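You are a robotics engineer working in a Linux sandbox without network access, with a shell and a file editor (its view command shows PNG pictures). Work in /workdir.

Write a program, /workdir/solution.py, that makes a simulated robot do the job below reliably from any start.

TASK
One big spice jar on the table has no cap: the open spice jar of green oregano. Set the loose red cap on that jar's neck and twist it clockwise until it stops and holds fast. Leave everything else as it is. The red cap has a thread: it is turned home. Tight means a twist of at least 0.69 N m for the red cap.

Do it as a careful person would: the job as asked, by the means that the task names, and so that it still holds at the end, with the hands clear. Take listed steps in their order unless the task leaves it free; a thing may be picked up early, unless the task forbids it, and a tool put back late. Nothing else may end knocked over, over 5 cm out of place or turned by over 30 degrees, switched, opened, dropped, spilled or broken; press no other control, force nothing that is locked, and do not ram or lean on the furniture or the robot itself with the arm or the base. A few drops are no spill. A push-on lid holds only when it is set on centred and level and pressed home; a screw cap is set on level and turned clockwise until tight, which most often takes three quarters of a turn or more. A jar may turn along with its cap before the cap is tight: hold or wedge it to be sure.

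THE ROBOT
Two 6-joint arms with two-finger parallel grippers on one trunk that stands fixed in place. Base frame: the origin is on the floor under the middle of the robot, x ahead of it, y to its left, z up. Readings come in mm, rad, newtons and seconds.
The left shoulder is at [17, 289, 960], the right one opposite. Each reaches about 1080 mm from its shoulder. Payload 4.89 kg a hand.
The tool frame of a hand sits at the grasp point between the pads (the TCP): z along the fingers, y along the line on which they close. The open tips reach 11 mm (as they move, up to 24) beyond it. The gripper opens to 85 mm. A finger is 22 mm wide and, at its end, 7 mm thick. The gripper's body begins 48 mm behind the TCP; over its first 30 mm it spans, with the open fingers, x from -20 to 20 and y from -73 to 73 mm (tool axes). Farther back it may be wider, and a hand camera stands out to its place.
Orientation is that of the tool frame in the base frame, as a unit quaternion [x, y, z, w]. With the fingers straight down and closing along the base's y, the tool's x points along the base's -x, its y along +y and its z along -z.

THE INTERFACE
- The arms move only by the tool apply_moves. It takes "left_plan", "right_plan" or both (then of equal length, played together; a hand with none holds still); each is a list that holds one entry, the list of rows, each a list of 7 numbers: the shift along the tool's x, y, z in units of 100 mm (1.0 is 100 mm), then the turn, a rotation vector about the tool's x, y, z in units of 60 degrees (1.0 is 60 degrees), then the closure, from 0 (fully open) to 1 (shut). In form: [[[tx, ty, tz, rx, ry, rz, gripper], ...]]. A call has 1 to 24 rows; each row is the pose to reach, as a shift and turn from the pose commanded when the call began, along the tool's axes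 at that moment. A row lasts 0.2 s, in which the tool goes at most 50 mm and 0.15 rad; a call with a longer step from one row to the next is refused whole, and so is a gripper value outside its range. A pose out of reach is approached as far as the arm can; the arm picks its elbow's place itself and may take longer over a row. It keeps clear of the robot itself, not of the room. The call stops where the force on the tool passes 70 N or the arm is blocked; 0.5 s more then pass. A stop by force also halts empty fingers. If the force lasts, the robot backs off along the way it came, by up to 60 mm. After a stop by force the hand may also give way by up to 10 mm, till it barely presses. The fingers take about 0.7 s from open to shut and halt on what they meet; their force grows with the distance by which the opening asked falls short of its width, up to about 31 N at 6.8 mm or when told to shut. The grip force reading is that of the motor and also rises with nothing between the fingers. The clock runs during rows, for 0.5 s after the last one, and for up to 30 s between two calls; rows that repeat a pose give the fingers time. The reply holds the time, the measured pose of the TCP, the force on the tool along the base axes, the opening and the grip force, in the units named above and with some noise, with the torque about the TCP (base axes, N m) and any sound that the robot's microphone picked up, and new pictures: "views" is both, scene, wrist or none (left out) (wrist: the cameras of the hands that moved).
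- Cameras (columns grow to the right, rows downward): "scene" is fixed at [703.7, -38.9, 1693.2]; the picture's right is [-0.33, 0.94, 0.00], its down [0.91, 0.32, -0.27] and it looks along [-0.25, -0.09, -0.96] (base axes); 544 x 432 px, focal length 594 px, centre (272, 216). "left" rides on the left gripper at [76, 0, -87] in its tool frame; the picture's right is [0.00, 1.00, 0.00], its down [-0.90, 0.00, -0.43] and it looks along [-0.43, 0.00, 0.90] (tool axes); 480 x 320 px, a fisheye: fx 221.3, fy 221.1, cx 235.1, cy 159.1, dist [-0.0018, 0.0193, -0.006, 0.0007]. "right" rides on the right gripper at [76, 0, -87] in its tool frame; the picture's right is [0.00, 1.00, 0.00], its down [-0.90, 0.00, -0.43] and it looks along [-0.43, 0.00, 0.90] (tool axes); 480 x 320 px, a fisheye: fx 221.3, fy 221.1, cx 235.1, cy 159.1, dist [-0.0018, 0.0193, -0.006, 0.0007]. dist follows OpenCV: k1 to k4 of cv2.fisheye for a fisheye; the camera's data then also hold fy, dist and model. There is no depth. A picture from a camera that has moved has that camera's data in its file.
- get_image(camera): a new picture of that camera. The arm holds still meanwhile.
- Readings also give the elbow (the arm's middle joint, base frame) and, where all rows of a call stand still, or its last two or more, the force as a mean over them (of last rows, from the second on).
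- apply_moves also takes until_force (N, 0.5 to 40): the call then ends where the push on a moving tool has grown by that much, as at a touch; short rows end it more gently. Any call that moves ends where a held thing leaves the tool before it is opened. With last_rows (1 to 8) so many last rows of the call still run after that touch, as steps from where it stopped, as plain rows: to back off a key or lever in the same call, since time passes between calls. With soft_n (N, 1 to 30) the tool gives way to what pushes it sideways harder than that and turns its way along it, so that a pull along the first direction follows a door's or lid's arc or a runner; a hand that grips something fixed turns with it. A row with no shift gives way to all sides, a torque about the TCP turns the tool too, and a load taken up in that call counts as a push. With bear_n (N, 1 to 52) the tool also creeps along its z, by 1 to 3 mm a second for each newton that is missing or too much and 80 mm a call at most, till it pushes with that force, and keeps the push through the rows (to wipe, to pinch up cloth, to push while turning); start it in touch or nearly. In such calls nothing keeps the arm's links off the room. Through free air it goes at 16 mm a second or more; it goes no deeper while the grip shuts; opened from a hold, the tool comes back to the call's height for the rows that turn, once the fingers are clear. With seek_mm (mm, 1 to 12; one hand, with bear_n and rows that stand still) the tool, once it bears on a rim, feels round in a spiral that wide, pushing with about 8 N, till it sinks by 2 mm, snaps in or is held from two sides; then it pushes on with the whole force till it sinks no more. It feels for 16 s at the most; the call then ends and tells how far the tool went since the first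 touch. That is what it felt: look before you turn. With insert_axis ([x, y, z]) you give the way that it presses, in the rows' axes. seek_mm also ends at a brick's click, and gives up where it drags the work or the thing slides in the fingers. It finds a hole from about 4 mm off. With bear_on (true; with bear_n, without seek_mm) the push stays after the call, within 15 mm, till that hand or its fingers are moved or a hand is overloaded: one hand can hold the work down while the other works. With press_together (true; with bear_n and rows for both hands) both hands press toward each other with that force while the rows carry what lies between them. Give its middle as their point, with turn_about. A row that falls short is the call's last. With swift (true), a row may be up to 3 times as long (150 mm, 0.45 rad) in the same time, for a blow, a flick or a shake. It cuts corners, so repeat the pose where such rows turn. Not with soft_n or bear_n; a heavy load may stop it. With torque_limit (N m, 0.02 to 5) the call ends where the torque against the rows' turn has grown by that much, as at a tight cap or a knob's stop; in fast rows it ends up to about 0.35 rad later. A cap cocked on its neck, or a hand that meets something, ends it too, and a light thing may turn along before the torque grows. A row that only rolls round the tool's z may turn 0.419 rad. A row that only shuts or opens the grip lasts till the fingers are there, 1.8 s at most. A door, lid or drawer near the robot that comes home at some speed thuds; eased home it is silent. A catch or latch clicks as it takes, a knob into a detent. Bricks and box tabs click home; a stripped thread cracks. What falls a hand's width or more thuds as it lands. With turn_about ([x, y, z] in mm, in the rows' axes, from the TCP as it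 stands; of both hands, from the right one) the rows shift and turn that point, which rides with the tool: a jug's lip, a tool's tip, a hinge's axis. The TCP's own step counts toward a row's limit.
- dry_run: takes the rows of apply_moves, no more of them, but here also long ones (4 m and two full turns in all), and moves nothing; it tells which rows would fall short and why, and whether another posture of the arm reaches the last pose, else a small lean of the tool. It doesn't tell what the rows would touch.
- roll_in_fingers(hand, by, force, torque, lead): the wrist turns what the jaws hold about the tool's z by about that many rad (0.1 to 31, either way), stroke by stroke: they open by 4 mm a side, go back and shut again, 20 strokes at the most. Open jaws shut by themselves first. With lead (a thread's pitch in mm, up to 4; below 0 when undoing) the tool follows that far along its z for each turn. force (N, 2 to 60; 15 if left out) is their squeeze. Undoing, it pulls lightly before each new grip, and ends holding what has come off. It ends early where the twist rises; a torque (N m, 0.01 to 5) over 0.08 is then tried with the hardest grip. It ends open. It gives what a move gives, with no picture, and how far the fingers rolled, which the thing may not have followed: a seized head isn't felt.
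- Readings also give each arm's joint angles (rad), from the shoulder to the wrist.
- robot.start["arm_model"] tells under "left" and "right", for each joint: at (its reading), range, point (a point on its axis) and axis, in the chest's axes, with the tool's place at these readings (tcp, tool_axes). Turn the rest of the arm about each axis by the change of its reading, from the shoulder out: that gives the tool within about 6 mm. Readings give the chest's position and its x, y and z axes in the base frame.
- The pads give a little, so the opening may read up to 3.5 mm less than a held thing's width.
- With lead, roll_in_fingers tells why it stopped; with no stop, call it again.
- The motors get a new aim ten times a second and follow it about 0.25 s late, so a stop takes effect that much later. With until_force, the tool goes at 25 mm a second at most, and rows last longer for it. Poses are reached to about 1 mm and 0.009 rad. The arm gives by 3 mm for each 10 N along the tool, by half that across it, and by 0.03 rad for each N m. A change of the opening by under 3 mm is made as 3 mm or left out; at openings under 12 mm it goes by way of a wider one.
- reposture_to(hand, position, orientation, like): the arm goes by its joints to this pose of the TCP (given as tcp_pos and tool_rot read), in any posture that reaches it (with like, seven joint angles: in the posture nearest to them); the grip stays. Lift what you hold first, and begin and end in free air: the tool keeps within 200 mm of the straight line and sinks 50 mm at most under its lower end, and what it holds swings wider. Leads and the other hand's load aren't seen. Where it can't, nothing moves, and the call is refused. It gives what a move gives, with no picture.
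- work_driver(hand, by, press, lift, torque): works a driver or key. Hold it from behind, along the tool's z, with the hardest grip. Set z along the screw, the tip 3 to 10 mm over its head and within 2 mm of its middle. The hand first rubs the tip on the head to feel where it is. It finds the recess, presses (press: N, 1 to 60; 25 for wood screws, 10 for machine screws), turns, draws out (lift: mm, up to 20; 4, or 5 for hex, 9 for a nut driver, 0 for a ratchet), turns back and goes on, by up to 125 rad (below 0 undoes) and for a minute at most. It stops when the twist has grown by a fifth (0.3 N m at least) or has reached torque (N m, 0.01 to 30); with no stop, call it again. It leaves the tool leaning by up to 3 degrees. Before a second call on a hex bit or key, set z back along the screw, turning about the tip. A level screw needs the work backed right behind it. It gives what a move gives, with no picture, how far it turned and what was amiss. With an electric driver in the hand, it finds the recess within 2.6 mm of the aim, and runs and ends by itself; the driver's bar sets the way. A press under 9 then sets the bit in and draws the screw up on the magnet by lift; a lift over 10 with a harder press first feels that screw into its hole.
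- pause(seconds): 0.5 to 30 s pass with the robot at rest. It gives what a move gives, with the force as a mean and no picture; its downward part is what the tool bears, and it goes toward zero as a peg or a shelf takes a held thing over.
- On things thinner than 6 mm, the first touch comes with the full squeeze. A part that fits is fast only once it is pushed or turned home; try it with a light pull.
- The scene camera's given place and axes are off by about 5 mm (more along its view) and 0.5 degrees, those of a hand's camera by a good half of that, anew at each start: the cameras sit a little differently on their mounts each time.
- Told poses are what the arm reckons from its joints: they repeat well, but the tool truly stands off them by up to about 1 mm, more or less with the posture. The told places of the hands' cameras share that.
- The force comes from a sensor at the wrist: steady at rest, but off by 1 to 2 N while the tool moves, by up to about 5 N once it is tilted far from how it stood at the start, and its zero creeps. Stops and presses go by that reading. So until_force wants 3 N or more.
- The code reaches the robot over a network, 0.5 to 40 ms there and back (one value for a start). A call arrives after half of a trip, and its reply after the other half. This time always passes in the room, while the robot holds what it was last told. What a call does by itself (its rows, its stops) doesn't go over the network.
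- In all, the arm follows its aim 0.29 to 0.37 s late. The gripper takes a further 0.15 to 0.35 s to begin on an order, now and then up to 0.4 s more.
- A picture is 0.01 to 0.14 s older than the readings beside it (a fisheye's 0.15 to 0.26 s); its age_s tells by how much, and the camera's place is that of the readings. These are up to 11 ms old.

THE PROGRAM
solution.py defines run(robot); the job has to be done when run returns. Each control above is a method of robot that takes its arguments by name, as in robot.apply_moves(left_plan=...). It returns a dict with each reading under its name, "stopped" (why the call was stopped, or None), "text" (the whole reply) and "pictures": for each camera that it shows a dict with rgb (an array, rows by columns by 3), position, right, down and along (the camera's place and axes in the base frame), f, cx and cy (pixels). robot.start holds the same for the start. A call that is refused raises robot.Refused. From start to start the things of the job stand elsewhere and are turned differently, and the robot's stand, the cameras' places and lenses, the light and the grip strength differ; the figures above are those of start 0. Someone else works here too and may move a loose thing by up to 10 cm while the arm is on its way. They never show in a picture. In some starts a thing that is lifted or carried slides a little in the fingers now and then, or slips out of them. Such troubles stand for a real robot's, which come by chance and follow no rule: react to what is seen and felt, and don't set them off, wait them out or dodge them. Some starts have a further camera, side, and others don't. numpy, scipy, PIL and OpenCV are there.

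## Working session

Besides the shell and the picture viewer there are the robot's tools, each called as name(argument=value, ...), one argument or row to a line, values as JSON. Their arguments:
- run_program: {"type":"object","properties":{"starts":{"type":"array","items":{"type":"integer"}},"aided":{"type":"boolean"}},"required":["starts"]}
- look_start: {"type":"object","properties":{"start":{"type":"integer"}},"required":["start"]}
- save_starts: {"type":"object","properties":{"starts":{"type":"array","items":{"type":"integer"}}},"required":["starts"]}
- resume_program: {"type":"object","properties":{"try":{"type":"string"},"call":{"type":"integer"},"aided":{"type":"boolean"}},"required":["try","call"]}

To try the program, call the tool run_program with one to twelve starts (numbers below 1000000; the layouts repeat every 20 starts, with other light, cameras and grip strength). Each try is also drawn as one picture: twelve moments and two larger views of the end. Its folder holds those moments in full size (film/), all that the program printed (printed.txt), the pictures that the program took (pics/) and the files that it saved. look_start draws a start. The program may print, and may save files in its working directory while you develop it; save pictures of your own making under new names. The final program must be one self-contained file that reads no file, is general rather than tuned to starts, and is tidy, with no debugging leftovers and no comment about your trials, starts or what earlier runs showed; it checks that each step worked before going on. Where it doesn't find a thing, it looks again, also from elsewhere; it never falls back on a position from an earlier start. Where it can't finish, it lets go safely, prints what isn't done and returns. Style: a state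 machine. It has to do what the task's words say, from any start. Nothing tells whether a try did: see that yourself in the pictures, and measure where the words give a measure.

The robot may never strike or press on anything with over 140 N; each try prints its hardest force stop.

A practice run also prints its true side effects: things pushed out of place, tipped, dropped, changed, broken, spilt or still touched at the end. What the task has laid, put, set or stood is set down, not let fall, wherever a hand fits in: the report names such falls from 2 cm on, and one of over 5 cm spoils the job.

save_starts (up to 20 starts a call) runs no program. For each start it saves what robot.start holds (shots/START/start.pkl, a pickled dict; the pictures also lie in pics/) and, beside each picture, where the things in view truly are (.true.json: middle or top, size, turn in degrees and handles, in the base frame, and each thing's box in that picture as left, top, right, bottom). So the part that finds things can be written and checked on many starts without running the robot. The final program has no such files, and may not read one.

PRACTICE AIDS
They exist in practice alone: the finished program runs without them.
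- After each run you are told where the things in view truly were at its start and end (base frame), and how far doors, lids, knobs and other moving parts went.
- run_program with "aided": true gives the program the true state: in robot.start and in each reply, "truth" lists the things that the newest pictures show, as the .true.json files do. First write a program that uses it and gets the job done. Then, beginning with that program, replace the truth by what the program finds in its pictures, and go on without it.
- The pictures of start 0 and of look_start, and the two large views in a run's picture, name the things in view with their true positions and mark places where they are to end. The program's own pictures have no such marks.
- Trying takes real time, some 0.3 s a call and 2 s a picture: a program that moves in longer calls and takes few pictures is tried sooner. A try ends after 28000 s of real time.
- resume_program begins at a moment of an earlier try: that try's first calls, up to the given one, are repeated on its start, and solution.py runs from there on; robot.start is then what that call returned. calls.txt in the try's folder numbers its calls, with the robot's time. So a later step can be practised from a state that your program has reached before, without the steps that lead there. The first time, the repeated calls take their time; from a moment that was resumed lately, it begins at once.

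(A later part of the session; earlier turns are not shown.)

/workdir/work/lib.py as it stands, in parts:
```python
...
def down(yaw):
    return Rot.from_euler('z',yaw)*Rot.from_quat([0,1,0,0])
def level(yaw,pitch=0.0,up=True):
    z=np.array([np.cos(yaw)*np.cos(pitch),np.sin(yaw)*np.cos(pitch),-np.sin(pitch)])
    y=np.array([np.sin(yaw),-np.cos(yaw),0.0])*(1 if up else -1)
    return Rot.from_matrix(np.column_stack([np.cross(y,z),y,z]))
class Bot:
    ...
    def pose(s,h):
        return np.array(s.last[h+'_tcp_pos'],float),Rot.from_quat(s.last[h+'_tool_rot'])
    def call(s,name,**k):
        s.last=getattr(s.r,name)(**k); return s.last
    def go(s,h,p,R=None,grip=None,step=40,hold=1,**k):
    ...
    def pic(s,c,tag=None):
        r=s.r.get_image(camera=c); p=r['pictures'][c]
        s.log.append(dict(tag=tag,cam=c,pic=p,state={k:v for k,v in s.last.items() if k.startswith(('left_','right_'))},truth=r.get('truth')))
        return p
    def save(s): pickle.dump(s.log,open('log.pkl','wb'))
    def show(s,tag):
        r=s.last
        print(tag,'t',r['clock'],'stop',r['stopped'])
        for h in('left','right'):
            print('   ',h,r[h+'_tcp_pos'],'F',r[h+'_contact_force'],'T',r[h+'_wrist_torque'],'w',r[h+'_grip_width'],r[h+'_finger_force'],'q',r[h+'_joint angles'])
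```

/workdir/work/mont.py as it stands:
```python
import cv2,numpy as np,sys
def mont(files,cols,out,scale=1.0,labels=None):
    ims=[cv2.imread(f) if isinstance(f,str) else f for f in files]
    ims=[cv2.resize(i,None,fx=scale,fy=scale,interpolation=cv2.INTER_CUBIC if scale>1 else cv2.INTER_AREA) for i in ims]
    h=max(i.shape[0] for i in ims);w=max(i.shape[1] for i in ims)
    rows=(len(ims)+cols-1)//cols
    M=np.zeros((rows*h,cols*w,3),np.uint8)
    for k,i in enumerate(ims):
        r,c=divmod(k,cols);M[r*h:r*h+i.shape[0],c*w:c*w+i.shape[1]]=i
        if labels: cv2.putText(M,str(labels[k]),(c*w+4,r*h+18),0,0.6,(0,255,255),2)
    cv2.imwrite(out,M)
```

View /workdir/work/a.png

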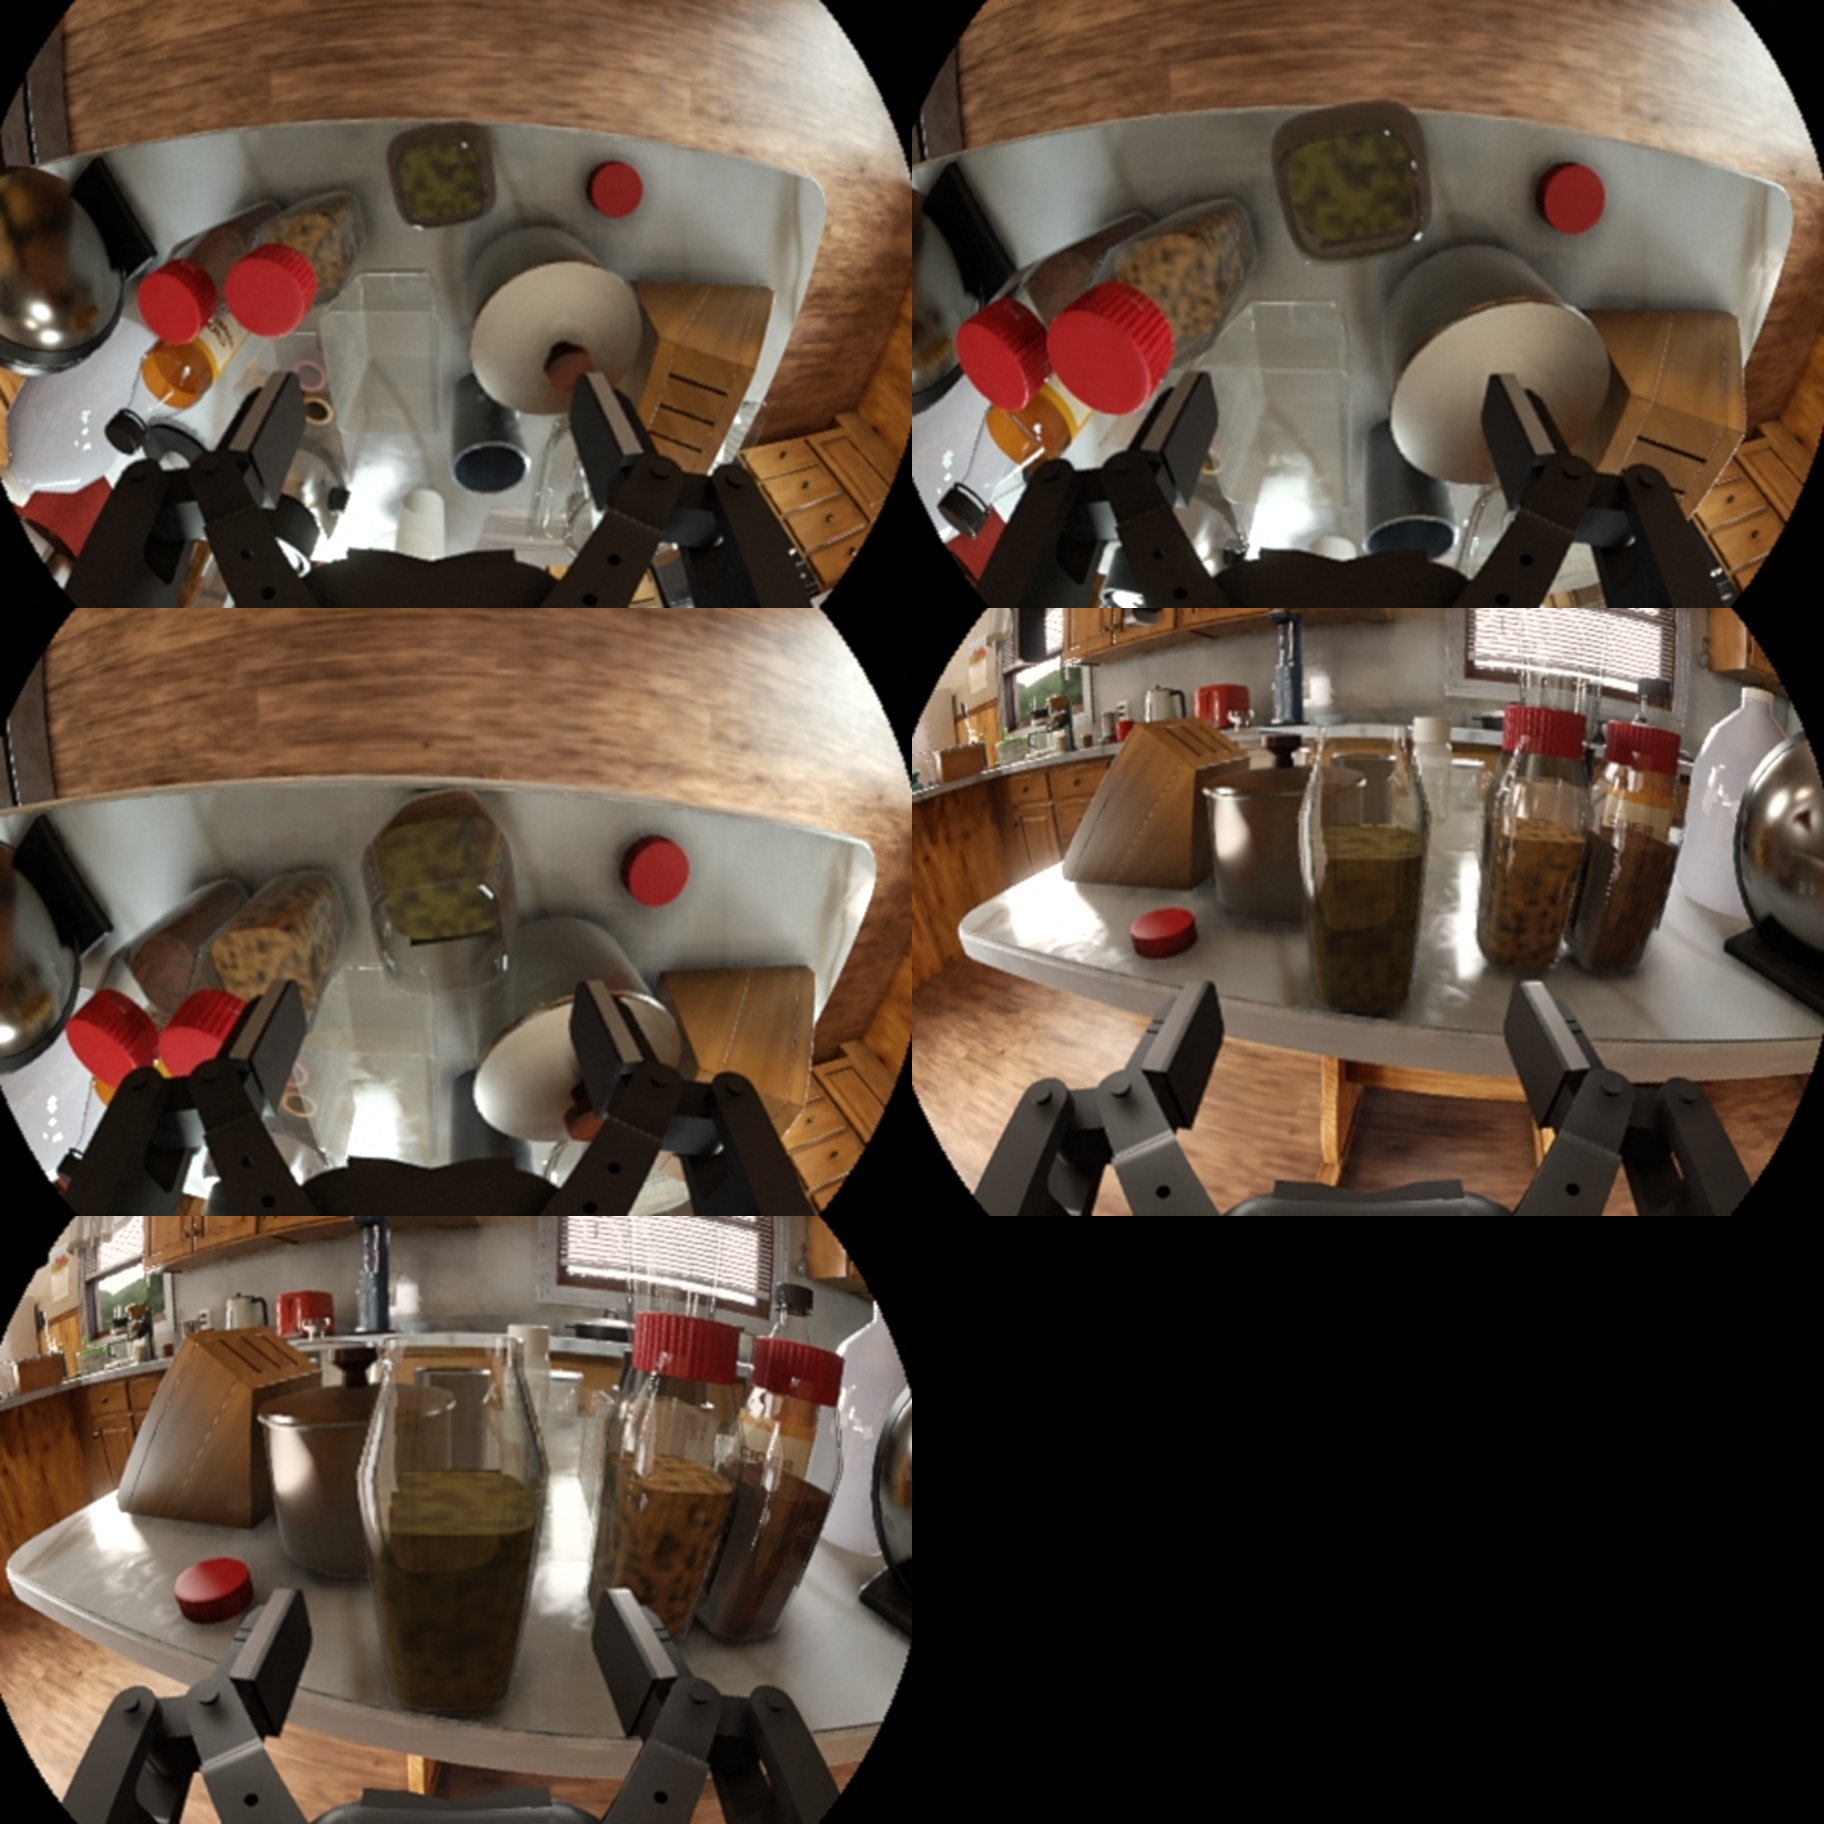

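View /workdir/work/b.png

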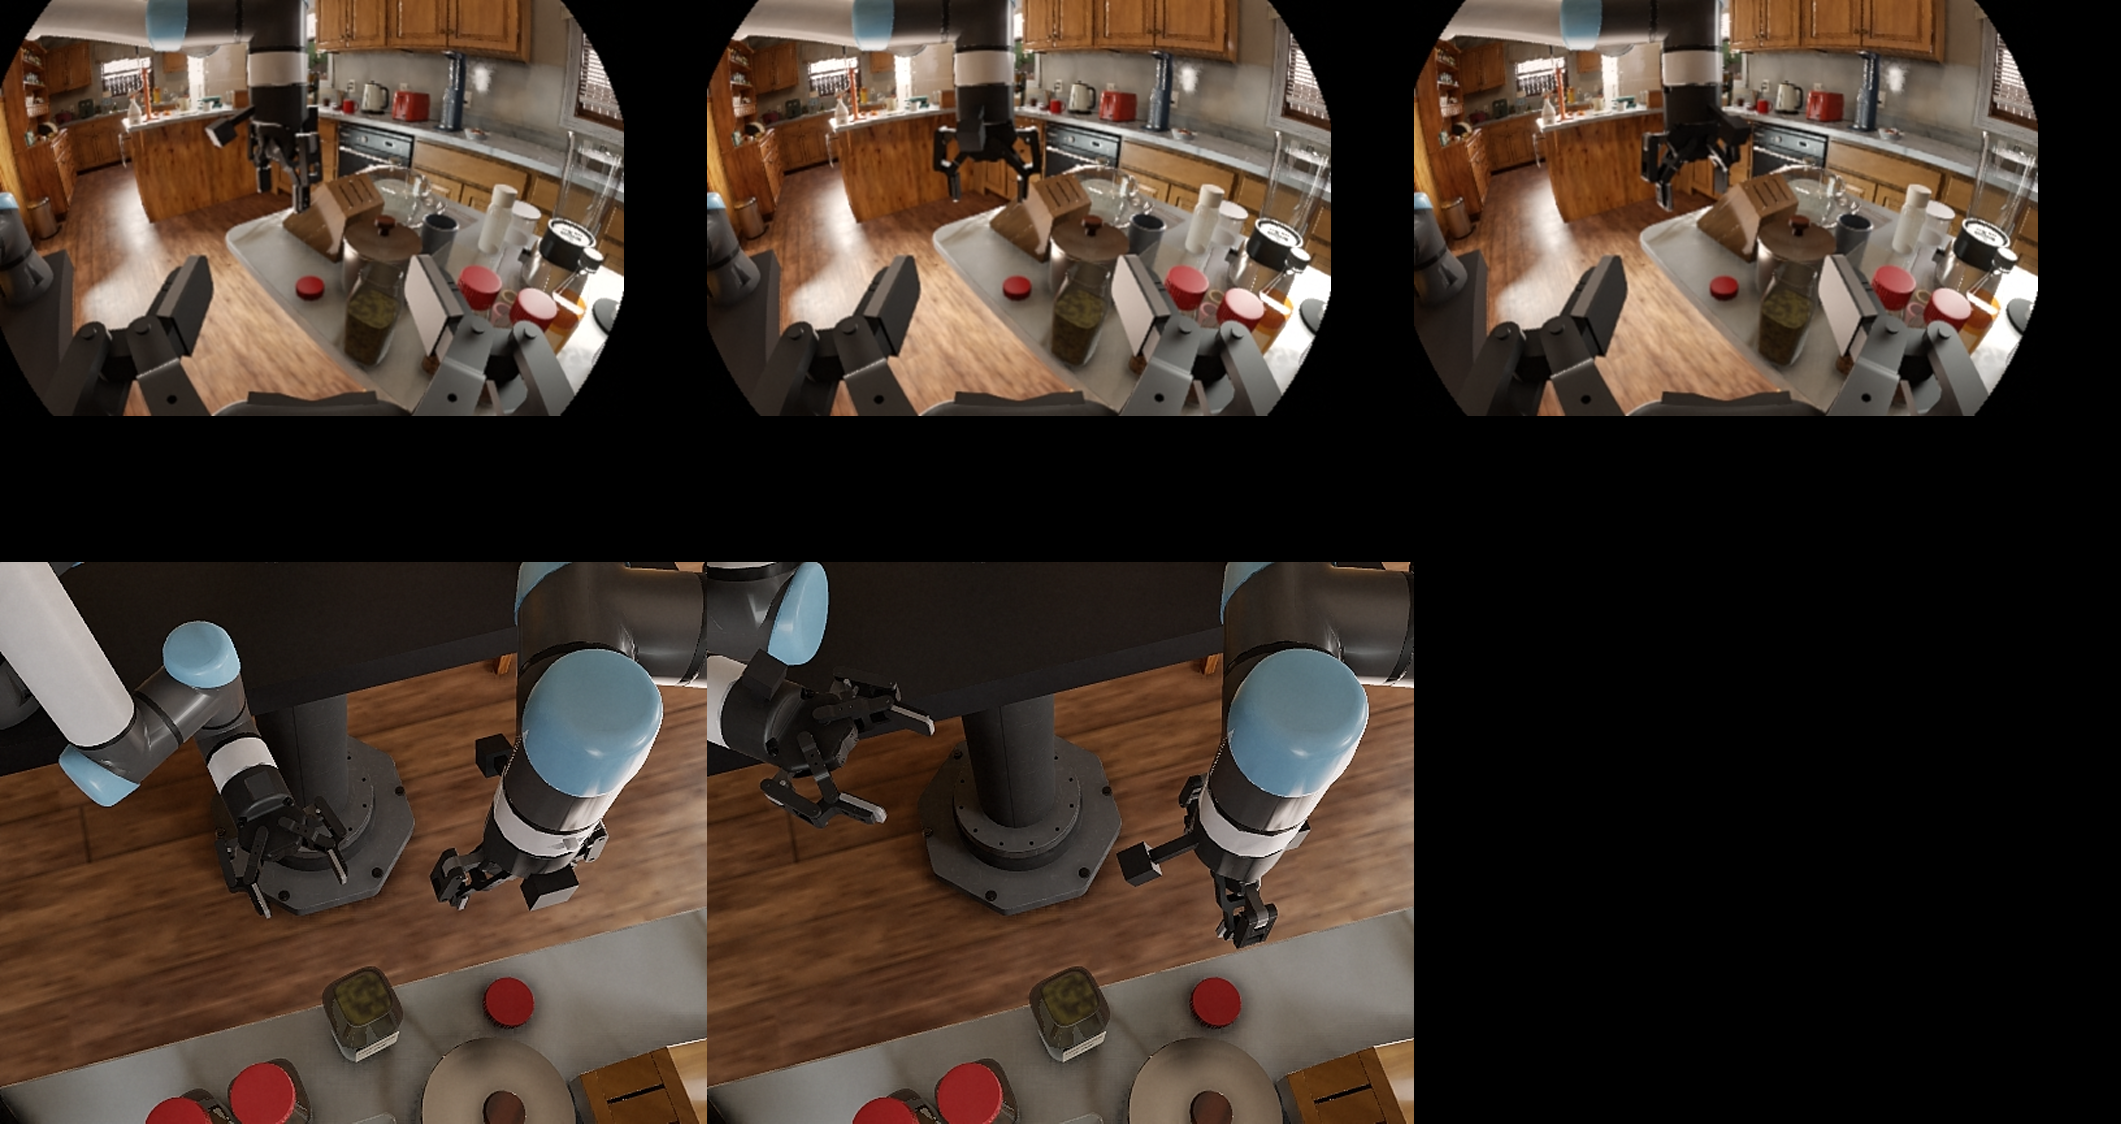

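```bash
cd /workdir && cat > work/e2.py <<'E'
def run(robot):
    b=Bot(robot)
    T=robot.start['truth']
    jar=min([t for t in T if t['name']=='big spice jar'],key=lambda t:t['centre'][0])
    cap=min([t for t in T if t['name']=='red cap'],key=lambda t:t['centre'][2])
    J=np.array(jar['centre']); yaw=np.radians((jar['yaw']+45)%90-45); C=np.array(cap['centre'])
    R=level(yaw); a=np.array([np.cos(yaw),np.sin(yaw),0])
    b.call('reposture_to',hand='right',position=[J[0]-130,J[1]-150,1050],orientation=list(R.as_quat()))
    b.go('right',J-130*a+[0,0,-15],R)
    b.go('right',J-60*a+[0,0,-15],R)
    b.go('right',J+[0,0,-15],R,step=15); b.show('around')
    b.go('right',J+[0,0,-15],R,grip=1.0,hold=4); b.show('jar held')
    b.go('left',[C[0],C[1],1000],down(0),grip=0.12)
    b.go('left',[C[0],C[1],810],down(0))
    b.go('left',[C[0],C[1],783],down(0),until_force=6); b.show('at cap')
    b.go('left',[C[0],C[1],783],down(0),grip=1.0,hold=4); b.show('cap held')
    b.go('left',[C[0],C[1],985],down(0)); b.pic('left','held')
    b.go('left',[J[0],J[1],985],down(0)); b.pic('right','above')
    b.go('left',[J[0],J[1],960],down(0)); b.show('over')
    print(b.go('left',[J[0],J[1],935],down(0),until_force=4,step=2)['text'][:200]); b.show('touch'); b.pic('right','touch')
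    for k in range(14):
        rows=[[0,0,0,0,0,0.1*i/(np.pi/3),1.0] for i in (1,2,2,2)]
        r=b.call('apply_moves',left_plan=[rows],bear_n=8,torque_limit=0.5)
        print(k,r['left_tcp_pos'],r['left_contact_force'],r['left_wrist_torque'],r['right_wrist_torque'],r['left_joint angles'][6],r['stopped'],[l for l in r['text'].split('\n') if not l.startswith(('left','right','chest','clock','truth'))])
    b.pic('right','turned')
    print([t for t in b.log[-1]['truth'] if t['name'] in('red cap','big spice jar')])
    b.save()
E
cat work/lib.py work/e2.py > solution.py
```

```text
(no output)
```

run_program(
  starts=[3],
  aided=true,
)

```text
start 3: the program ran to its end; ended at 47 s after 31 calls; force stops 0; side effects: table spice is still touched; table spice/cap is still touched; picture: runs/003_start3/film.png
truly, at the start (base frame, mm): big spice jar middle [628.0, -72.0, 842.0], turned -80.0 degrees; red cap middle [700.0, -265.0, 935.0], turned -164.0 degrees; red cap middle [692.0, -185.0, 935.0], turned -172.0 degrees; lid middle [785.0, -315.0, 988.0], turned -130.0 degrees; small pot lid middle [765.0, 25.0, 893.0], turned 180.0 degrees; red cap middle [650.0, 100.0, 769.0], turned 180.0 degrees; big spice jar middle [700.0, -265.0, 842.0], turned -164.0 degrees; slotted wooden block middle [818.0, 230.0, 852.0], turned 179.0 degrees; big spice jar middle [692.0, -185.0, 842.0], turned -172.0 degrees; flatbread press lid middle [667.0, -480.0, 886.0], turned to 0.0 degrees (shut 0.0, open 60.0); vinegar bottle middle [785.0, -315.0, 876.0], turned -130.0 degrees; steel pot middle [765.0, 25.0, 817.0], turned 180.0 degrees; round flatbread press middle [679.0, -503.0, 891.0], turned -152.0 degrees; clear food tub middle [797.0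, -122.0, 820.0], turned 180.0 degrees
truly, at the end (base frame, mm): big spice jar middle [628.0, -72.0, 843.0], turned -80.0 degrees; red cap middle [628.0, -72.0, 936.0], turned 20.0 degrees; big spice jar middle [692.0, -185.0, 842.0], turned -172.0 degrees; red cap middle [692.0, -185.0, 935.0], turned -172.0 degrees; steel pot middle [765.0, 25.0, 817.0], turned 180.0 degrees; small pot lid middle [765.0, 25.0, 893.0], turned 180.0 degrees; clear food tub middle [797.0, -122.0, 820.0], turned 180.0 degrees; big spice jar middle [700.0, -265.0, 842.0], turned -164.0 degrees; red cap middle [700.0, -265.0, 935.0], turned -164.0 degrees; napkin ring middle [859.0, -225.0, 777.0], turned -180.0 degrees; tall mug middle [923.0, -22.0, 823.0], turned 10.0 degrees; vinegar bottle middle [785.0, -315.0, 876.0], turned -130.0 degrees; lid middle [785.0, -315.0, 988.0], turned -130.0 degrees; clear bag middle [885.0, -225.0, 808.0]; napkin ring middle [911.0, -225.0, 777.0], turned 180.0 degrees; slotted wooden block middle [818.0, 230.0, 852.0], turned 179.0 degrees
truly, parts that move: flatbread press lid turns from 0 (shut) to 60 (open) degrees: 0 at the start, 0 to 0 on the way, 0 at the end
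n the row's line, as far along as the tool got
    left [628.1, -72.0, 952.0] F [-0.4, 0.1, 1.0] T [-0.11, 0.04, 0.02] w 56.0 27.7 q [0.536, 0.66, 0.0, 1.175, 1.838, 1.573, 0.536]
    right [628.2, -71.9, 827.0] F [-5.2, 1.0, 2.3] T [0.14, 0.23, -0.42] w 69.6 27.6 q [0.445, 0.696, 0.0, 2.033, 1.159, -1.841, 0.005]
0 [627.9, -71.9, 951.8] [-1.7, -0.1, 7.5] [-0.16, 0.13, 0.06] [0.06, 0.1, -0.48] 0.339 None []
1 [627.8, -72.2, 951.7] [-1.2, 1.4, 8.1] [-0.23, 0.21, 0.07] [0.17, 0.01, -0.4] 0.138 None []
2 [627.8, -71.9, 951.5] [-2.1, 0.7, 7.6] [-0.18, 0.14, 0.07] [0.11, 0.1, -0.47] -0.066 None []
3 [628.1, -71.8, 951.4] [-2.5, -0.3, 7.4] [-0.2, 0.15, 0.07] [0.09, 0.11, -0.5] -0.267 None []
4 [628.2, -72.2, 951.3] [-2.0, 1.6, 9.0] [-0.22, 0.36, 0.06] [0.3, 0.07, -0.49] -0.464 None []
5 [628.2, -72.1, 951.2] [-2.9, 0.9, 8.6] [-0.04, 0.21, 0.07] [-0.03, 0.25, -0.51] -0.661 None []
6 [628.2, -72.1, 951.0] [-2.2, 1.7, 8.3] [-0.22, 0.28, 0.05] [0.13, 0.07, -0.46] -0.866 None []
7 [628.1, -71.8, 950.6] [-2.4, 0.5, 8.2] [0.16, 0.15, 0.05] [0.0, 0.16, -0.47] -1.063 None []
8 [628.1, -71.8, 950.5] [-1.4, 0.8, 6.2] [0.11, 0.25, 0.07] [0.01, 0.13, -0.48] -1.267 None []
9 [628.3, -71.8, 950.4] [-2.8, 1.2, 8.4] [0.08, 0.08, 0.09] [0.0, 0.16, -0.45] -1.463 None []
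10 [627.8, -71.8, 950.2] [-0.8, 1.2, 7.4] [0.05, 0.32, 0.07] [-0.01, 0.06, -0.44] -1.662 None []
11 [627.9, -71.6, 950.2] [-1.5, 1.0, 8.1] [0.05, 0.12, 0.07] [0.01, 0.03, -0.5] -1.862 None []
12 [627.9, -71.7, 950.1] [-0.8, 0.8, 7.5] [0.07, 0.18, 0.08] [0.0, 0.07, -0.52] -2.065 None []
13 [627.9, -71.7, 950.0] [-1.8, 0.8, 7.6] [0.09, 0.07, 0.07] [-0.03, 0.15, -0.55] -2.26 None []
[{'name': 'big spice jar', 'centre': [628.0, -72.0, 843.0], 'size': [72.0, 72.0, 165.0], 'yaw': -80.0, 'tilt': 0, 'foot_top_z': [760.0, 925.0]}, {'name': 'red cap', 'centre': [628.0, -72.0, 936.0], 'size': [56.0, 56.0, 19.0], 'yaw': 20.0, 'tilt': 0, 'foot_top_z': [927.0, 946.0]}, {'name': 'big spice jar', 'centre': [692.0, -185.0, 842.0], 'size': [72.0, 72.0, 165.0], 'yaw': -172.0, 'tilt': 0, 'foot_top_z': [760.0, 925.0]}, {'name': 'red cap', 'centre': [692.0, -185.0, 935.0], 'size': [56.0, 56.0, 19.0], 'yaw': -172.0, 'tilt': 0, 'foot_top_z': [925.0, 944.0]}, {'name': 'big spice jar', 'centre': [700.0, -265.0, 842.0], 'size': [72.0, 72.0, 165.0], 'yaw': -164.0, 'tilt': 0, 'foot_top_z': [760.0, 925.0]}, {'name': 'red cap', 'centre': [700.0, -265.0, 935.0], 'size': [56.0, 56.0, 19.0], 'yaw': -164.0, 'tilt': 0, 'foot_top_z': [925.0, 944.0]}]
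```

```bash
cd /workdir && head -c 2600 runs/003_start3/printed.txt | cut -c1-260; tail -8 runs/003_start3/calls.txt | cut -c1-200; cat > work/e3.py <<'E'
def extra(r): return [l for l in r['text'].split('\n') if not l.startswith(('left','right','chest','clock','truth'))]
def run(robot):
    b=Bot(robot)
    for k in range(2):
        r=b.call('roll_in_fingers',hand='left',by=9.0,force=30,torque=0.85,lead=4)
        b.show('roll'); print(extra(r))
    b.pic('right','turned')
    print([t for t in b.log[-1]['truth'] if t['name'] in('red cap','big spice jar')][:2])
    p,R=b.pose('left')
    b.go('left',p,R,grip=1.0,hold=4); b.show('grip')
    for k in range(10):
        rows=[[0,0,0,0,0,0.015*i/(np.pi/3),1.0] for i in (1,1,1,1)]
        r=b.call('apply_moves',left_plan=[rows])
        print(k,r['left_tcp_pos'],r['left_contact_force'],r['left_wrist_torque'],r['right_wrist_torque'],r['left_joint angles'][6],r['stopped'],extra(r))
    b.pic('right','turned')
    print([t for t in b.log[-1]['truth'] if t['name'] in('red cap','big spice jar')][:2])
E
cat work/lib.py work/e3.py > solution.py
```

```text
around t 9.5 stop None
    left [577.6, 184.8, 1065.6] F [1.1, -0.9, -0.9] T [0.13, 0.16, 0.02] w 85.1 0.0 q [0.188, 0.159, 0.0, 1.597, 1.756, 1.573, 0.188]
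    right [627.4, -71.5, 827.0] F [-4.5, 1.9, 1.1] T [-0.01, 0.16, -0.39] w 85.1 0.0 q [0.447, 0.695, 0.0, 2.035, 1.159, -1.843, 0.002]
jar held t 11.8 stop None
    left [577.6, 184.8, 1065.6] F [1.1, -0.6, -0.8] T [0.08, 0.15, 0.02] w 85.1 0.1 q [0.188, 0.159, 0.0, 1.597, 1.756, 1.573, 0.188]
    right [628.2, -71.9, 826.9] F [-4.3, 1.8, 1.4] T [0.0, 0.2, -0.37] w 69.6 27.8 q [0.445, 0.696, 0.0, 2.033, 1.159, -1.841, 0.003]
at cap t 17.3 stop None
    left [649.9, 100.6, 783.1] F [-0.5, -0.4, -0.4] T [0.05, -0.07, 0.02] w 75.2 0.1 q [0.295, 0.682, 0.0, 1.628, 2.311, 1.571, 0.304]
    right [628.2, -71.9, 826.9] F [-4.1, 1.7, 1.0] T [-0.03, 0.09, -0.39] w 69.6 27.4 q [0.445, 0.696, 0.0, 2.033, 1.159, -1.841, 0.003]
cap held t 19.7 stop None
    left [649.8, 99.7, 783.2] F [0.2, -0.2, 0.4] T [0.04, 0.03, 0.02] w 56.0 28.3 q [0.295, 0.682, 0.0, 1.63, 2.313, 1.564, 0.295]
    right [628.2, -71.9, 826.9] F [-3.9, 2.0, 1.6] T [-0.06, 0.13, -0.35] w 69.6 28.0 q [0.445, 0.696, 0.0, 2.033, 1.159, -1.841, 0.003]
over t 24.7 stop None
    left [628.3, -71.2, 959.6] F [-0.3, -0.8, 0.4] T [0.12, -0.02, 0.03] w 56.0 27.3 q [0.532, 0.653, 0.0, 1.166, 1.822, 1.567, 0.532]
    right [628.2, -72.0, 826.9] F [-5.2, 1.6, 0.6] T [0.04, 0.11, -0.42] w 69.6 27.5 q [0.445, 0.696, 0.0, 2.033, 1.159, -1.841, 0.003]
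STOP stopped in row 7 (left hand): the force on the tool changed by as much as was asked; the commanded pose now lies on the row's line, as far along as the tool got
clock: 26.6
left_tcp_pos: [628.1, -72.0, 952.0]
left_tool_rot: [-0.001, 1.0, 0.0, 0.002]
left_contact_force: [-0.4, 0.1, 1.0]
left_wrist_torque: [-0.11, 0.04, 0.02]
left_grip_width: 56.0
left_finger_f
touch t 26.6 stop stopped in row 7 (left hand): the force on the tool changed by as much as was asked; the commanded pose now lies on the row's line, as far along as the tool got
    left [628.1, -72.0, 952.0] F [-0.4, 0.1, 1.0] T [-0.11, 0.04, 0.02] w 56.0 27.7 q [0.536, 0.66, 0.0, 1.175, 1.838, 1.573, 0.536]
    right [628.2, -71.9, 827.0] F [-5.2, 1.0, 2.3] T [0.14, 0.23, -0.42] w 69.6 27.6 q [0.445, 0.696, 0.0, 2.033, 1.159, -1.841, 0.005]
0 [627.9, -71.9, 951.8] [-1.7, -0.1, 7.5] [-0.16, 0.13, 0.06] [0.06, 0.1, -0.48] 0.339 None []
1 [627.8, -72.2, 951.7] [-1.2, 1.4, 8.1] [-0.23, 0.21, 0.07] [0.17, 0.01, -0.4] 0.138 None []
2 [627.8, -71.9, 951.5] [-2.1, 0.7, 7.6] [-0.18, 0.14, 0.07] [0.11, 0.1, -0.47] -0.066 None []
3 [628.1, -71.8, 951.4] [-2.5, 
24 38.4 s apply_moves
25 39.9 s apply_moves
26 41.3 s apply_moves
27 42.8 s apply_moves
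28 44.3 s apply_moves
29 45.7 s apply_moves
30 47.2 s apply_moves
31 47.2 s get_image
```

resume_program(
  try="runs/003_start3",
  call=30,
  aided=true,
)

```text
start 3: the program ran to its end; ended at 103 s after 15 calls; force stops 0; side effects: table spice is still touched; table spice/cap is still touched; picture: runs/004_start3/film.png
truly, at the start (base frame, mm): big spice jar middle [628.0, -72.0, 842.0], turned -80.0 degrees; red cap middle [700.0, -265.0, 935.0], turned -164.0 degrees; red cap middle [692.0, -185.0, 935.0], turned -172.0 degrees; lid middle [785.0, -315.0, 988.0], turned -130.0 degrees; small pot lid middle [765.0, 25.0, 893.0], turned 180.0 degrees; red cap middle [650.0, 100.0, 769.0], turned 180.0 degrees; big spice jar middle [700.0, -265.0, 842.0], turned -164.0 degrees; slotted wooden block middle [818.0, 230.0, 852.0], turned 179.0 degrees; big spice jar middle [692.0, -185.0, 842.0], turned -172.0 degrees; flatbread press lid middle [667.0, -480.0, 886.0], turned to 0.0 degrees (shut 0.0, open 60.0); vinegar bottle middle [785.0, -315.0, 876.0], turned -130.0 degrees; steel pot middle [765.0, 25.0, 817.0], turned 180.0 degrees; round flatbread press middle [679.0, -503.0, 891.0], turned -152.0 degrees; clear food tub middle [797.0, -122.0, 820.0], turned 180.0 degrees
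truly, at the end (base frame, mm): big spice jar middle [626.0, -72.0, 843.0], turned -94.0 degrees; red cap middle [626.0, -72.0, 935.0], turned -104.0 degrees; big spice jar middle [692.0, -185.0, 842.0], turned -172.0 degrees; red cap middle [692.0, -185.0, 935.0], turned -172.0 degrees; steel pot middle [765.0, 25.0, 817.0], turned 180.0 degrees; small pot lid middle [765.0, 25.0, 893.0], turned 180.0 degrees; clear food tub middle [797.0, -122.0, 820.0], turned 180.0 degrees; red cap middle [700.0, -265.0, 935.0], turned -164.0 degrees; big spice jar middle [700.0, -265.0, 842.0], turned -164.0 degrees; napkin ring middle [859.0, -225.0, 777.0], turned -180.0 degrees; tall mug middle [923.0, -22.0, 823.0], turned 10.0 degrees; vinegar bottle middle [785.0, -315.0, 876.0], turned -130.0 degrees; lid middle [785.0, -315.0, 988.0], turned -130.0 degrees; clear bag middle [885.0, -225.0, 808.0]; napkin ring middle [911.0, -225.0, 777.0], turned 180.0 degrees; slotted wooden block middle [818.0, 230.0, 852.0], turned 179.0 degrees
truly, parts that move: flatbread press lid turns from 0 (shut) to 60 (open) degrees: 0 at the start, 0 to 0 on the way, 0 at the end
]
    right [628.0, -71.9, 826.9] F [-4.8, 2.0, 0.8] T [0.01, 0.12, -0.36] w 68.5 24.8 q [0.445, 0.696, 0.0, 2.033, 1.159, -1.841, 0.003]
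['fingers rolled: 1.763', 'strokes: 3', 'stopped: the twist at the wrist rose to the torque asked for']
roll t 86.0 stop the twist at the wrist rose to the torque asked for
    left [627.3, -72.5, 949.5] F [0.4, -0.3, -0.1] T [0.06, 0.07, 0.02] w 69.1 0.0 q [0.531, 0.66, 0.0, 1.182, 1.841, 1.555, -0.113]
    right [628.1, -71.9, 826.8] F [-4.5, 2.0, 0.7] T [0.01, 0.09, -0.39] w 68.5 25.2 q [0.445, 0.696, 0.0, 2.033, 1.159, -1.841, 0.003]
['fingers rolled: 0.017', 'strokes: 2', 'stopped: the twist at the wrist rose to the torque asked for']
[{'name': 'big spice jar', 'centre': [626.0, -72.0, 843.0], 'size': [72.0, 72.0, 165.0], 'yaw': -90.0, 'tilt': 1, 'foot_top_z': [760.0, 926.0]}, {'name': 'red cap', 'centre': [627.0, -72.0, 935.0], 'size': [56.0, 56.0, 19.0], 'yaw': -101.0, 'tilt': 1, 'foot_top_z': [925.0, 945.0]}]
grip t 88.3 stop None
    left [627.4, -72.4, 949.7] F [0.1, 0.0, -0.2] T [0.03, 0.04, 0.02] w 55.7 27.8 q [0.531, 0.66, 0.0, 1.18, 1.841, 1.555, -0.113]
    right [628.1, -71.9, 826.8] F [-4.6, 1.8, 1.1] T [0.0, 0.16, -0.38] w 68.5 24.6 q [0.445, 0.696, 0.0, 2.033, 1.159, -1.841, 0.003]
0 [627.4, -72.4, 949.7] [0.6, -1.4, -0.1] [0.04, 0.01, 0.43] [-0.09, 0.17, -0.78] -0.124 None []
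1 [627.5, -72.4, 949.7] [0.4, -1.0, -0.1] [0.07, 0.04, 0.59] [-0.05, 0.15, -0.96] -0.129 None []
2 [627.5, -72.5, 949.7] [0.2, -0.7, -0.2] [0.07, 0.06, 0.65] [-0.02, 0.09, -1.02] -0.136 None []
3 [627.5, -72.5, 949.7] [0.3, -0.7, 0.1] [0.04, 0.12, 0.88] [-0.03, 0.15, -1.3] -0.145 None []
4 [627.5, -72.5, 949.7] [0.0, -0.7, 0.1] [-0.01, 0.1, 1.15] [-0.07, 0.12, -1.57] -0.155 None []
5 [627.3, -72.6, 949.7] [0.0, -0.8, 0.8] [0.07, 0.26, 1.25] [-0.03, 0.04, -1.69] -0.164 None []
6 [627.3, -72.7, 949.7] [0.1, -1.2, 0.3] [0.06, 0.1, 1.34] [-0.05, 0.03, -1.72] -0.176 None []
7 [627.4, -72.7, 949.7] [0.2, -1.2, 0.2] [0.06, 0.11, 1.39] [-0.06, 0.02, -1.77] -0.188 None []
8 [627.5, -72.6, 949.9] [0.7, -1.4, 0.0] [0.07, 0.17, 1.48] [-0.11, 0.05, -1.8] -0.206 None []
9 [627.4, -72.7, 949.9] [-0.3, -1.5, -0.3] [0.07, 0.05, 1.5] [-0.11, 0.07, -1.88] -0.218 None []
[{'name': 'big spice jar', 'centre': [626.0, -72.0, 843.0], 'size': [72.0, 72.0, 165.0], 'yaw': -94.0, 'tilt': 1, 'foot_top_z': [760.0, 926.0]}, {'name': 'red cap', 'centre': [626.0, -72.0, 935.0], 'size': [56.0, 56.0, 19.0], 'yaw': -104.0, 'tilt': 1, 'foot_top_z': [925.0, 945.0]}]
```

```bash
cd /workdir && cat > work/e4.py <<'E'
def run(robot):
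    b=Bot(robot)
    b.go('left',[500,400,1100],down(0))
    c=robot.start['pictures']['scene']; P=c['position']+430*c['along']
    R=level(0)
    b.call('reposture_to',hand='right',position=[P[0]+70,P[1]-50,P[2]],orientation=list(R.as_quat()))
    b.go('right',P+[70,0,0],R,grip=0.18); b.pic('scene'); b.show('a')
    R=R*Rot.from_euler('z',np.pi/2)
    b.go('right',P+[70,0,0],R); b.pic('scene'); b.show('a')
    b.save()
E
cat work/lib.py work/e4.py > solution.py
cat > work/cam.py <<'E'
import numpy as np,cv2
def project(p,P):
    d=np.asarray(P,float)-p['position']
    x,y,z=d@p['right'],d@p['down'],d@p['along']
    if p.get('model')=='fisheye':
        r=np.hypot(x,y); t=np.arctan2(r,z); k=p['dist']
        s=t*(1+t**2*(k[0]+t**2*(k[1]+t**2*(k[2]+t**2*k[3]))))/np.maximum(r,1e-9)
    else: s=1/z
    return np.stack([p['cx']+p['f']*x*s,p['cy']+p.get('fy',p['f'])*y*s],-1)
def ortho(p,origin,eu,ev,us,vs):
    U,V=np.meshgrid(us,vs)
    uv=project(p,np.asarray(origin)+U[...,None]*np.asarray(eu)+V[...,None]*np.asarray(ev)).astype(np.float32)
    return cv2.remap(p['rgb'],uv[...,0],uv[...,1],cv2.INTER_CUBIC)
E
```

```text
(no output)
```

run_program(
  starts=[14],
  aided=true,
)

```text
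start 14: the program ran to its end; ended at 12 s after 6 calls; force stops 0; side effects: none; picture: runs/005_start14/film.png
truly, at the start (base frame, mm): big spice jar middle [682.0, -40.0, 842.0], turned 70.0 degrees; red cap middle [742.0, -235.0, 935.0], turned -172.0 degrees; red cap middle [750.0, -315.0, 935.0], turned -164.0 degrees; big spice jar middle [742.0, -235.0, 842.0], turned -172.0 degrees; big spice jar middle [750.0, -315.0, 842.0], turned -164.0 degrees; lid middle [835.0, -365.0, 988.0], turned -130.0 degrees; flatbread press lid middle [717.0, -530.0, 886.0], turned to 0.0 degrees (shut 0.0, open 60.0); vinegar bottle middle [835.0, -365.0, 876.0], turned -130.0 degrees; slotted wooden block middle [868.0, 180.0, 852.0], turned 179.0 degrees; small pot lid middle [815.0, -25.0, 893.0], turned 180.0 degrees; clear food tub middle [847.0, -172.0, 820.0], turned 180.0 degrees; round flatbread press middle [729.0, -553.0, 891.0], turned -152.0 degrees
truly, at the end (base frame, mm): big spice jar middle [682.0, -40.0, 842.0], turned 70.0 degrees; small pot lid middle [815.0, -25.0, 893.0], turned 180.0 degrees
truly, parts that move: flatbread press lid turns from 0 (shut) to 60 (open) degrees: 0 at the start, 0 to 0 on the way, 0 at the end
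a t 8.2 stop None
    left [500.0, 400.2, 1100.0] F [0.0, -0.7, 0.4] T [0.1, 0.0, -0.01] w 85.1 0.2 q [-0.264, -0.168, 0.0, 1.833, 1.667, 1.571, -0.265]
    right [734.0, 17.8, 1310.2] F [1.5, 2.3, -0.3] T [0.25, -0.12, -0.29] w 70.4 0.1 q [0.572, 0.538, 0.0, 0.813, -0.222, -2.143, -0.003]
a t 11.5 stop None
    left [500.1, 400.1, 1100.0] F [0.0, -0.8, 0.4] T [0.12, -0.01, 0.0] w 85.1 0.1 q [-0.264, -0.168, 0.0, 1.833, 1.667, 1.571, -0.265]
    right [733.9, 17.9, 1310.6] F [1.8, 1.8, -0.1] T [0.25, -0.08, -0.21] w 70.4 0.1 q [0.572, 0.534, 0.0, 0.82, -0.213, -2.142, 1.571]
```

```bash
cd /workdir/work && python3 - <<'E'
import pickle,glob
from cam import *
from mont import *
from scipy.spatial.transform import Rotation as Rot
L=pickle.load(open(sorted(glob.glob('../runs/*start14'))[-1]+'/log.pkl','rb'))
ims=[]
for e,ax in zip(L,(1,0)):
    p=np.array(e['state']['right_tcp_pos']);R=Rot.from_quat(e['state']['right_tool_rot']).as_matrix()
    us=np.arange(-130,130,1/3);vs=np.arange(-230,40,1/3)
    im=ortho(e['pic'],p,R[:,ax],R[:,2],us,vs)[...,::-1]
    im=(255*(im/255.)**0.55).astype(np.uint8).copy()
    for u in range(-120,130,20):
        cv2.line(im,((u+130)*3,0),((u+130)*3,2000),(0,200,0),1);cv2.putText(im,str(u),((u+130)*3+2,12),0,0.45,(0,255,255),1)
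    for v in range(-220,40,20):
        cv2.line(im,(0,(v+230)*3),(2000,(v+230)*3),(0,200,0),1);cv2.putText(im,str(v),(2,(v+230)*3-2),0,0.45,(0,255,255),1)
    ims.append(im); print([ (t['name'],t['centre']) for t in e['truth'] if t['name']=='red cap'])
mont(ims,2,'a.png')
E
```

```text
[]
[]
```

View /workdir/work/a.png

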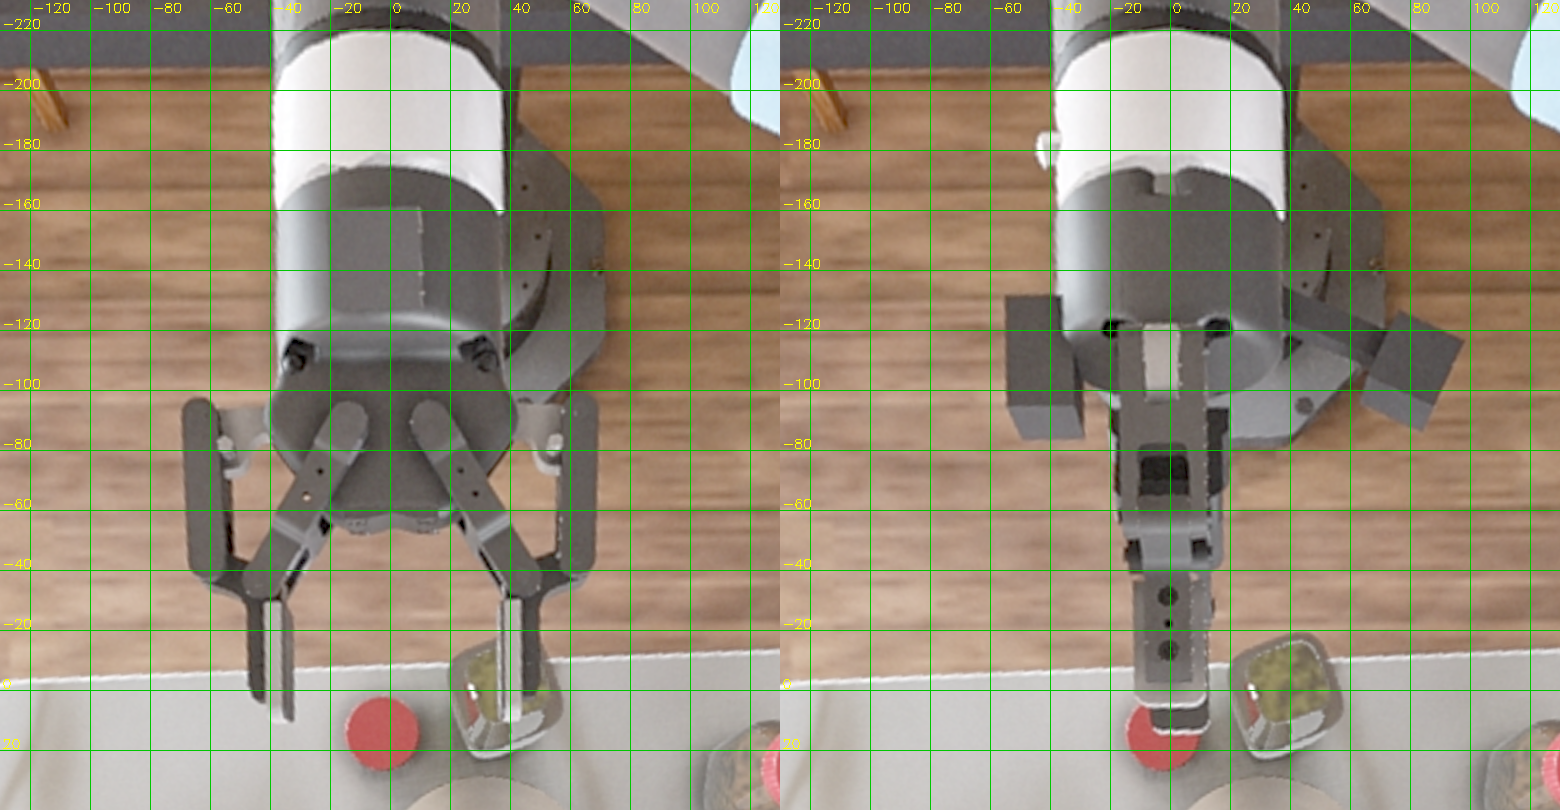

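```bash
cd /workdir && sed -n 1,18p runs/003_start3/calls.txt | tr '\n' ';'; cat > work/e5.py <<'E'
def extra(r): return [l for l in r['text'].split('\n') if not l.startswith(('left','right','chest','clock','truth','stopped'))]
def run(robot):
    b=Bot(robot); b.grip={'left':1.0,'right':1.0}
    J=np.array([628,-72,0.])
    def st(tag):
        r=b.last
        tr=[(t['centre'],t['tilt'],t['yaw']) for t in r.get('truth',[]) if t['name'] in('red cap','big spice jar') and abs(t['centre'][0]-628)<20]
        print('  ',tag,r['left_tcp_pos'],r['left_contact_force'],r['left_wrist_torque'],r['left_grip_width'],(r['stopped'] or '')[:30],extra(r),tr)
    for dx,dy,tilt in ((0,12,0),(0,8,0),(0,5,0),(3,0,0),(0,0,10),(0,0,6),(0,0,3)):
        print(dx,dy,tilt)
        R=Rot.from_euler('y',tilt,degrees=True)*down(0)
        off=-R.apply([0,0,14])+[0,0,-14]
        b.go('left',J+[dx,dy,968]+off,R,hold=3)
        b.go('left',J+[dx,dy,940]+off,R,until_force=4,step=2); st('touch')
        ax=R.inv().apply([0,0,-1])
        b.call('apply_moves',left_plan=[[[0,0,0,0,0,0,1.0]]*5],bear_n=8); st('bear')
        rows=[[0,0,0,*(ax*0.1*i/(np.pi/3)),1.0] for i in list(range(1,9))+[8,8]]
        b.call('apply_moves',left_plan=[rows],bear_n=8,torque_limit=0.4,turn_about=[0,0,14]); st('turn')
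        p,R1=b.pose('left')
        b.go('left',p+[0,0,5],R1,until_force=6,step=1); st('pull')
        b.go('left',p,R1); 
        rows=[[0,0,0,*(-ax*0.1*i/(np.pi/3)),1.0] for i in list(range(1,13))+[12,12]]
        b.call('apply_moves',left_plan=[rows],turn_about=[0,0,14]); st('back')
        p,R1=b.pose('left')
        b.go('left',p+[0,0,20],R1,until_force=8,step=2); st('lift')
        if b.last['stopped']: break
E
cat work/lib.py work/e5.py > solution.py
```

```text
1 4.3 s reposture_to;2 6.6 s apply_moves;3 7.8 s apply_moves;4 9.5 s apply_moves;5 11.8 s apply_moves;6 13.5 s apply_moves;7 15.4 s apply_moves;8 17.3 s apply_moves;9 19.7 s apply_moves;10 21.7 s apply_moves;11 21.7 s get_image;12 23.6 s apply_moves;13 23.6 s get_image;14 24.7 s apply_moves;15 26.6 s apply_moves;16 26.6 s get_image;17 28.1 s apply_moves;18 29.6 s apply_moves;
```

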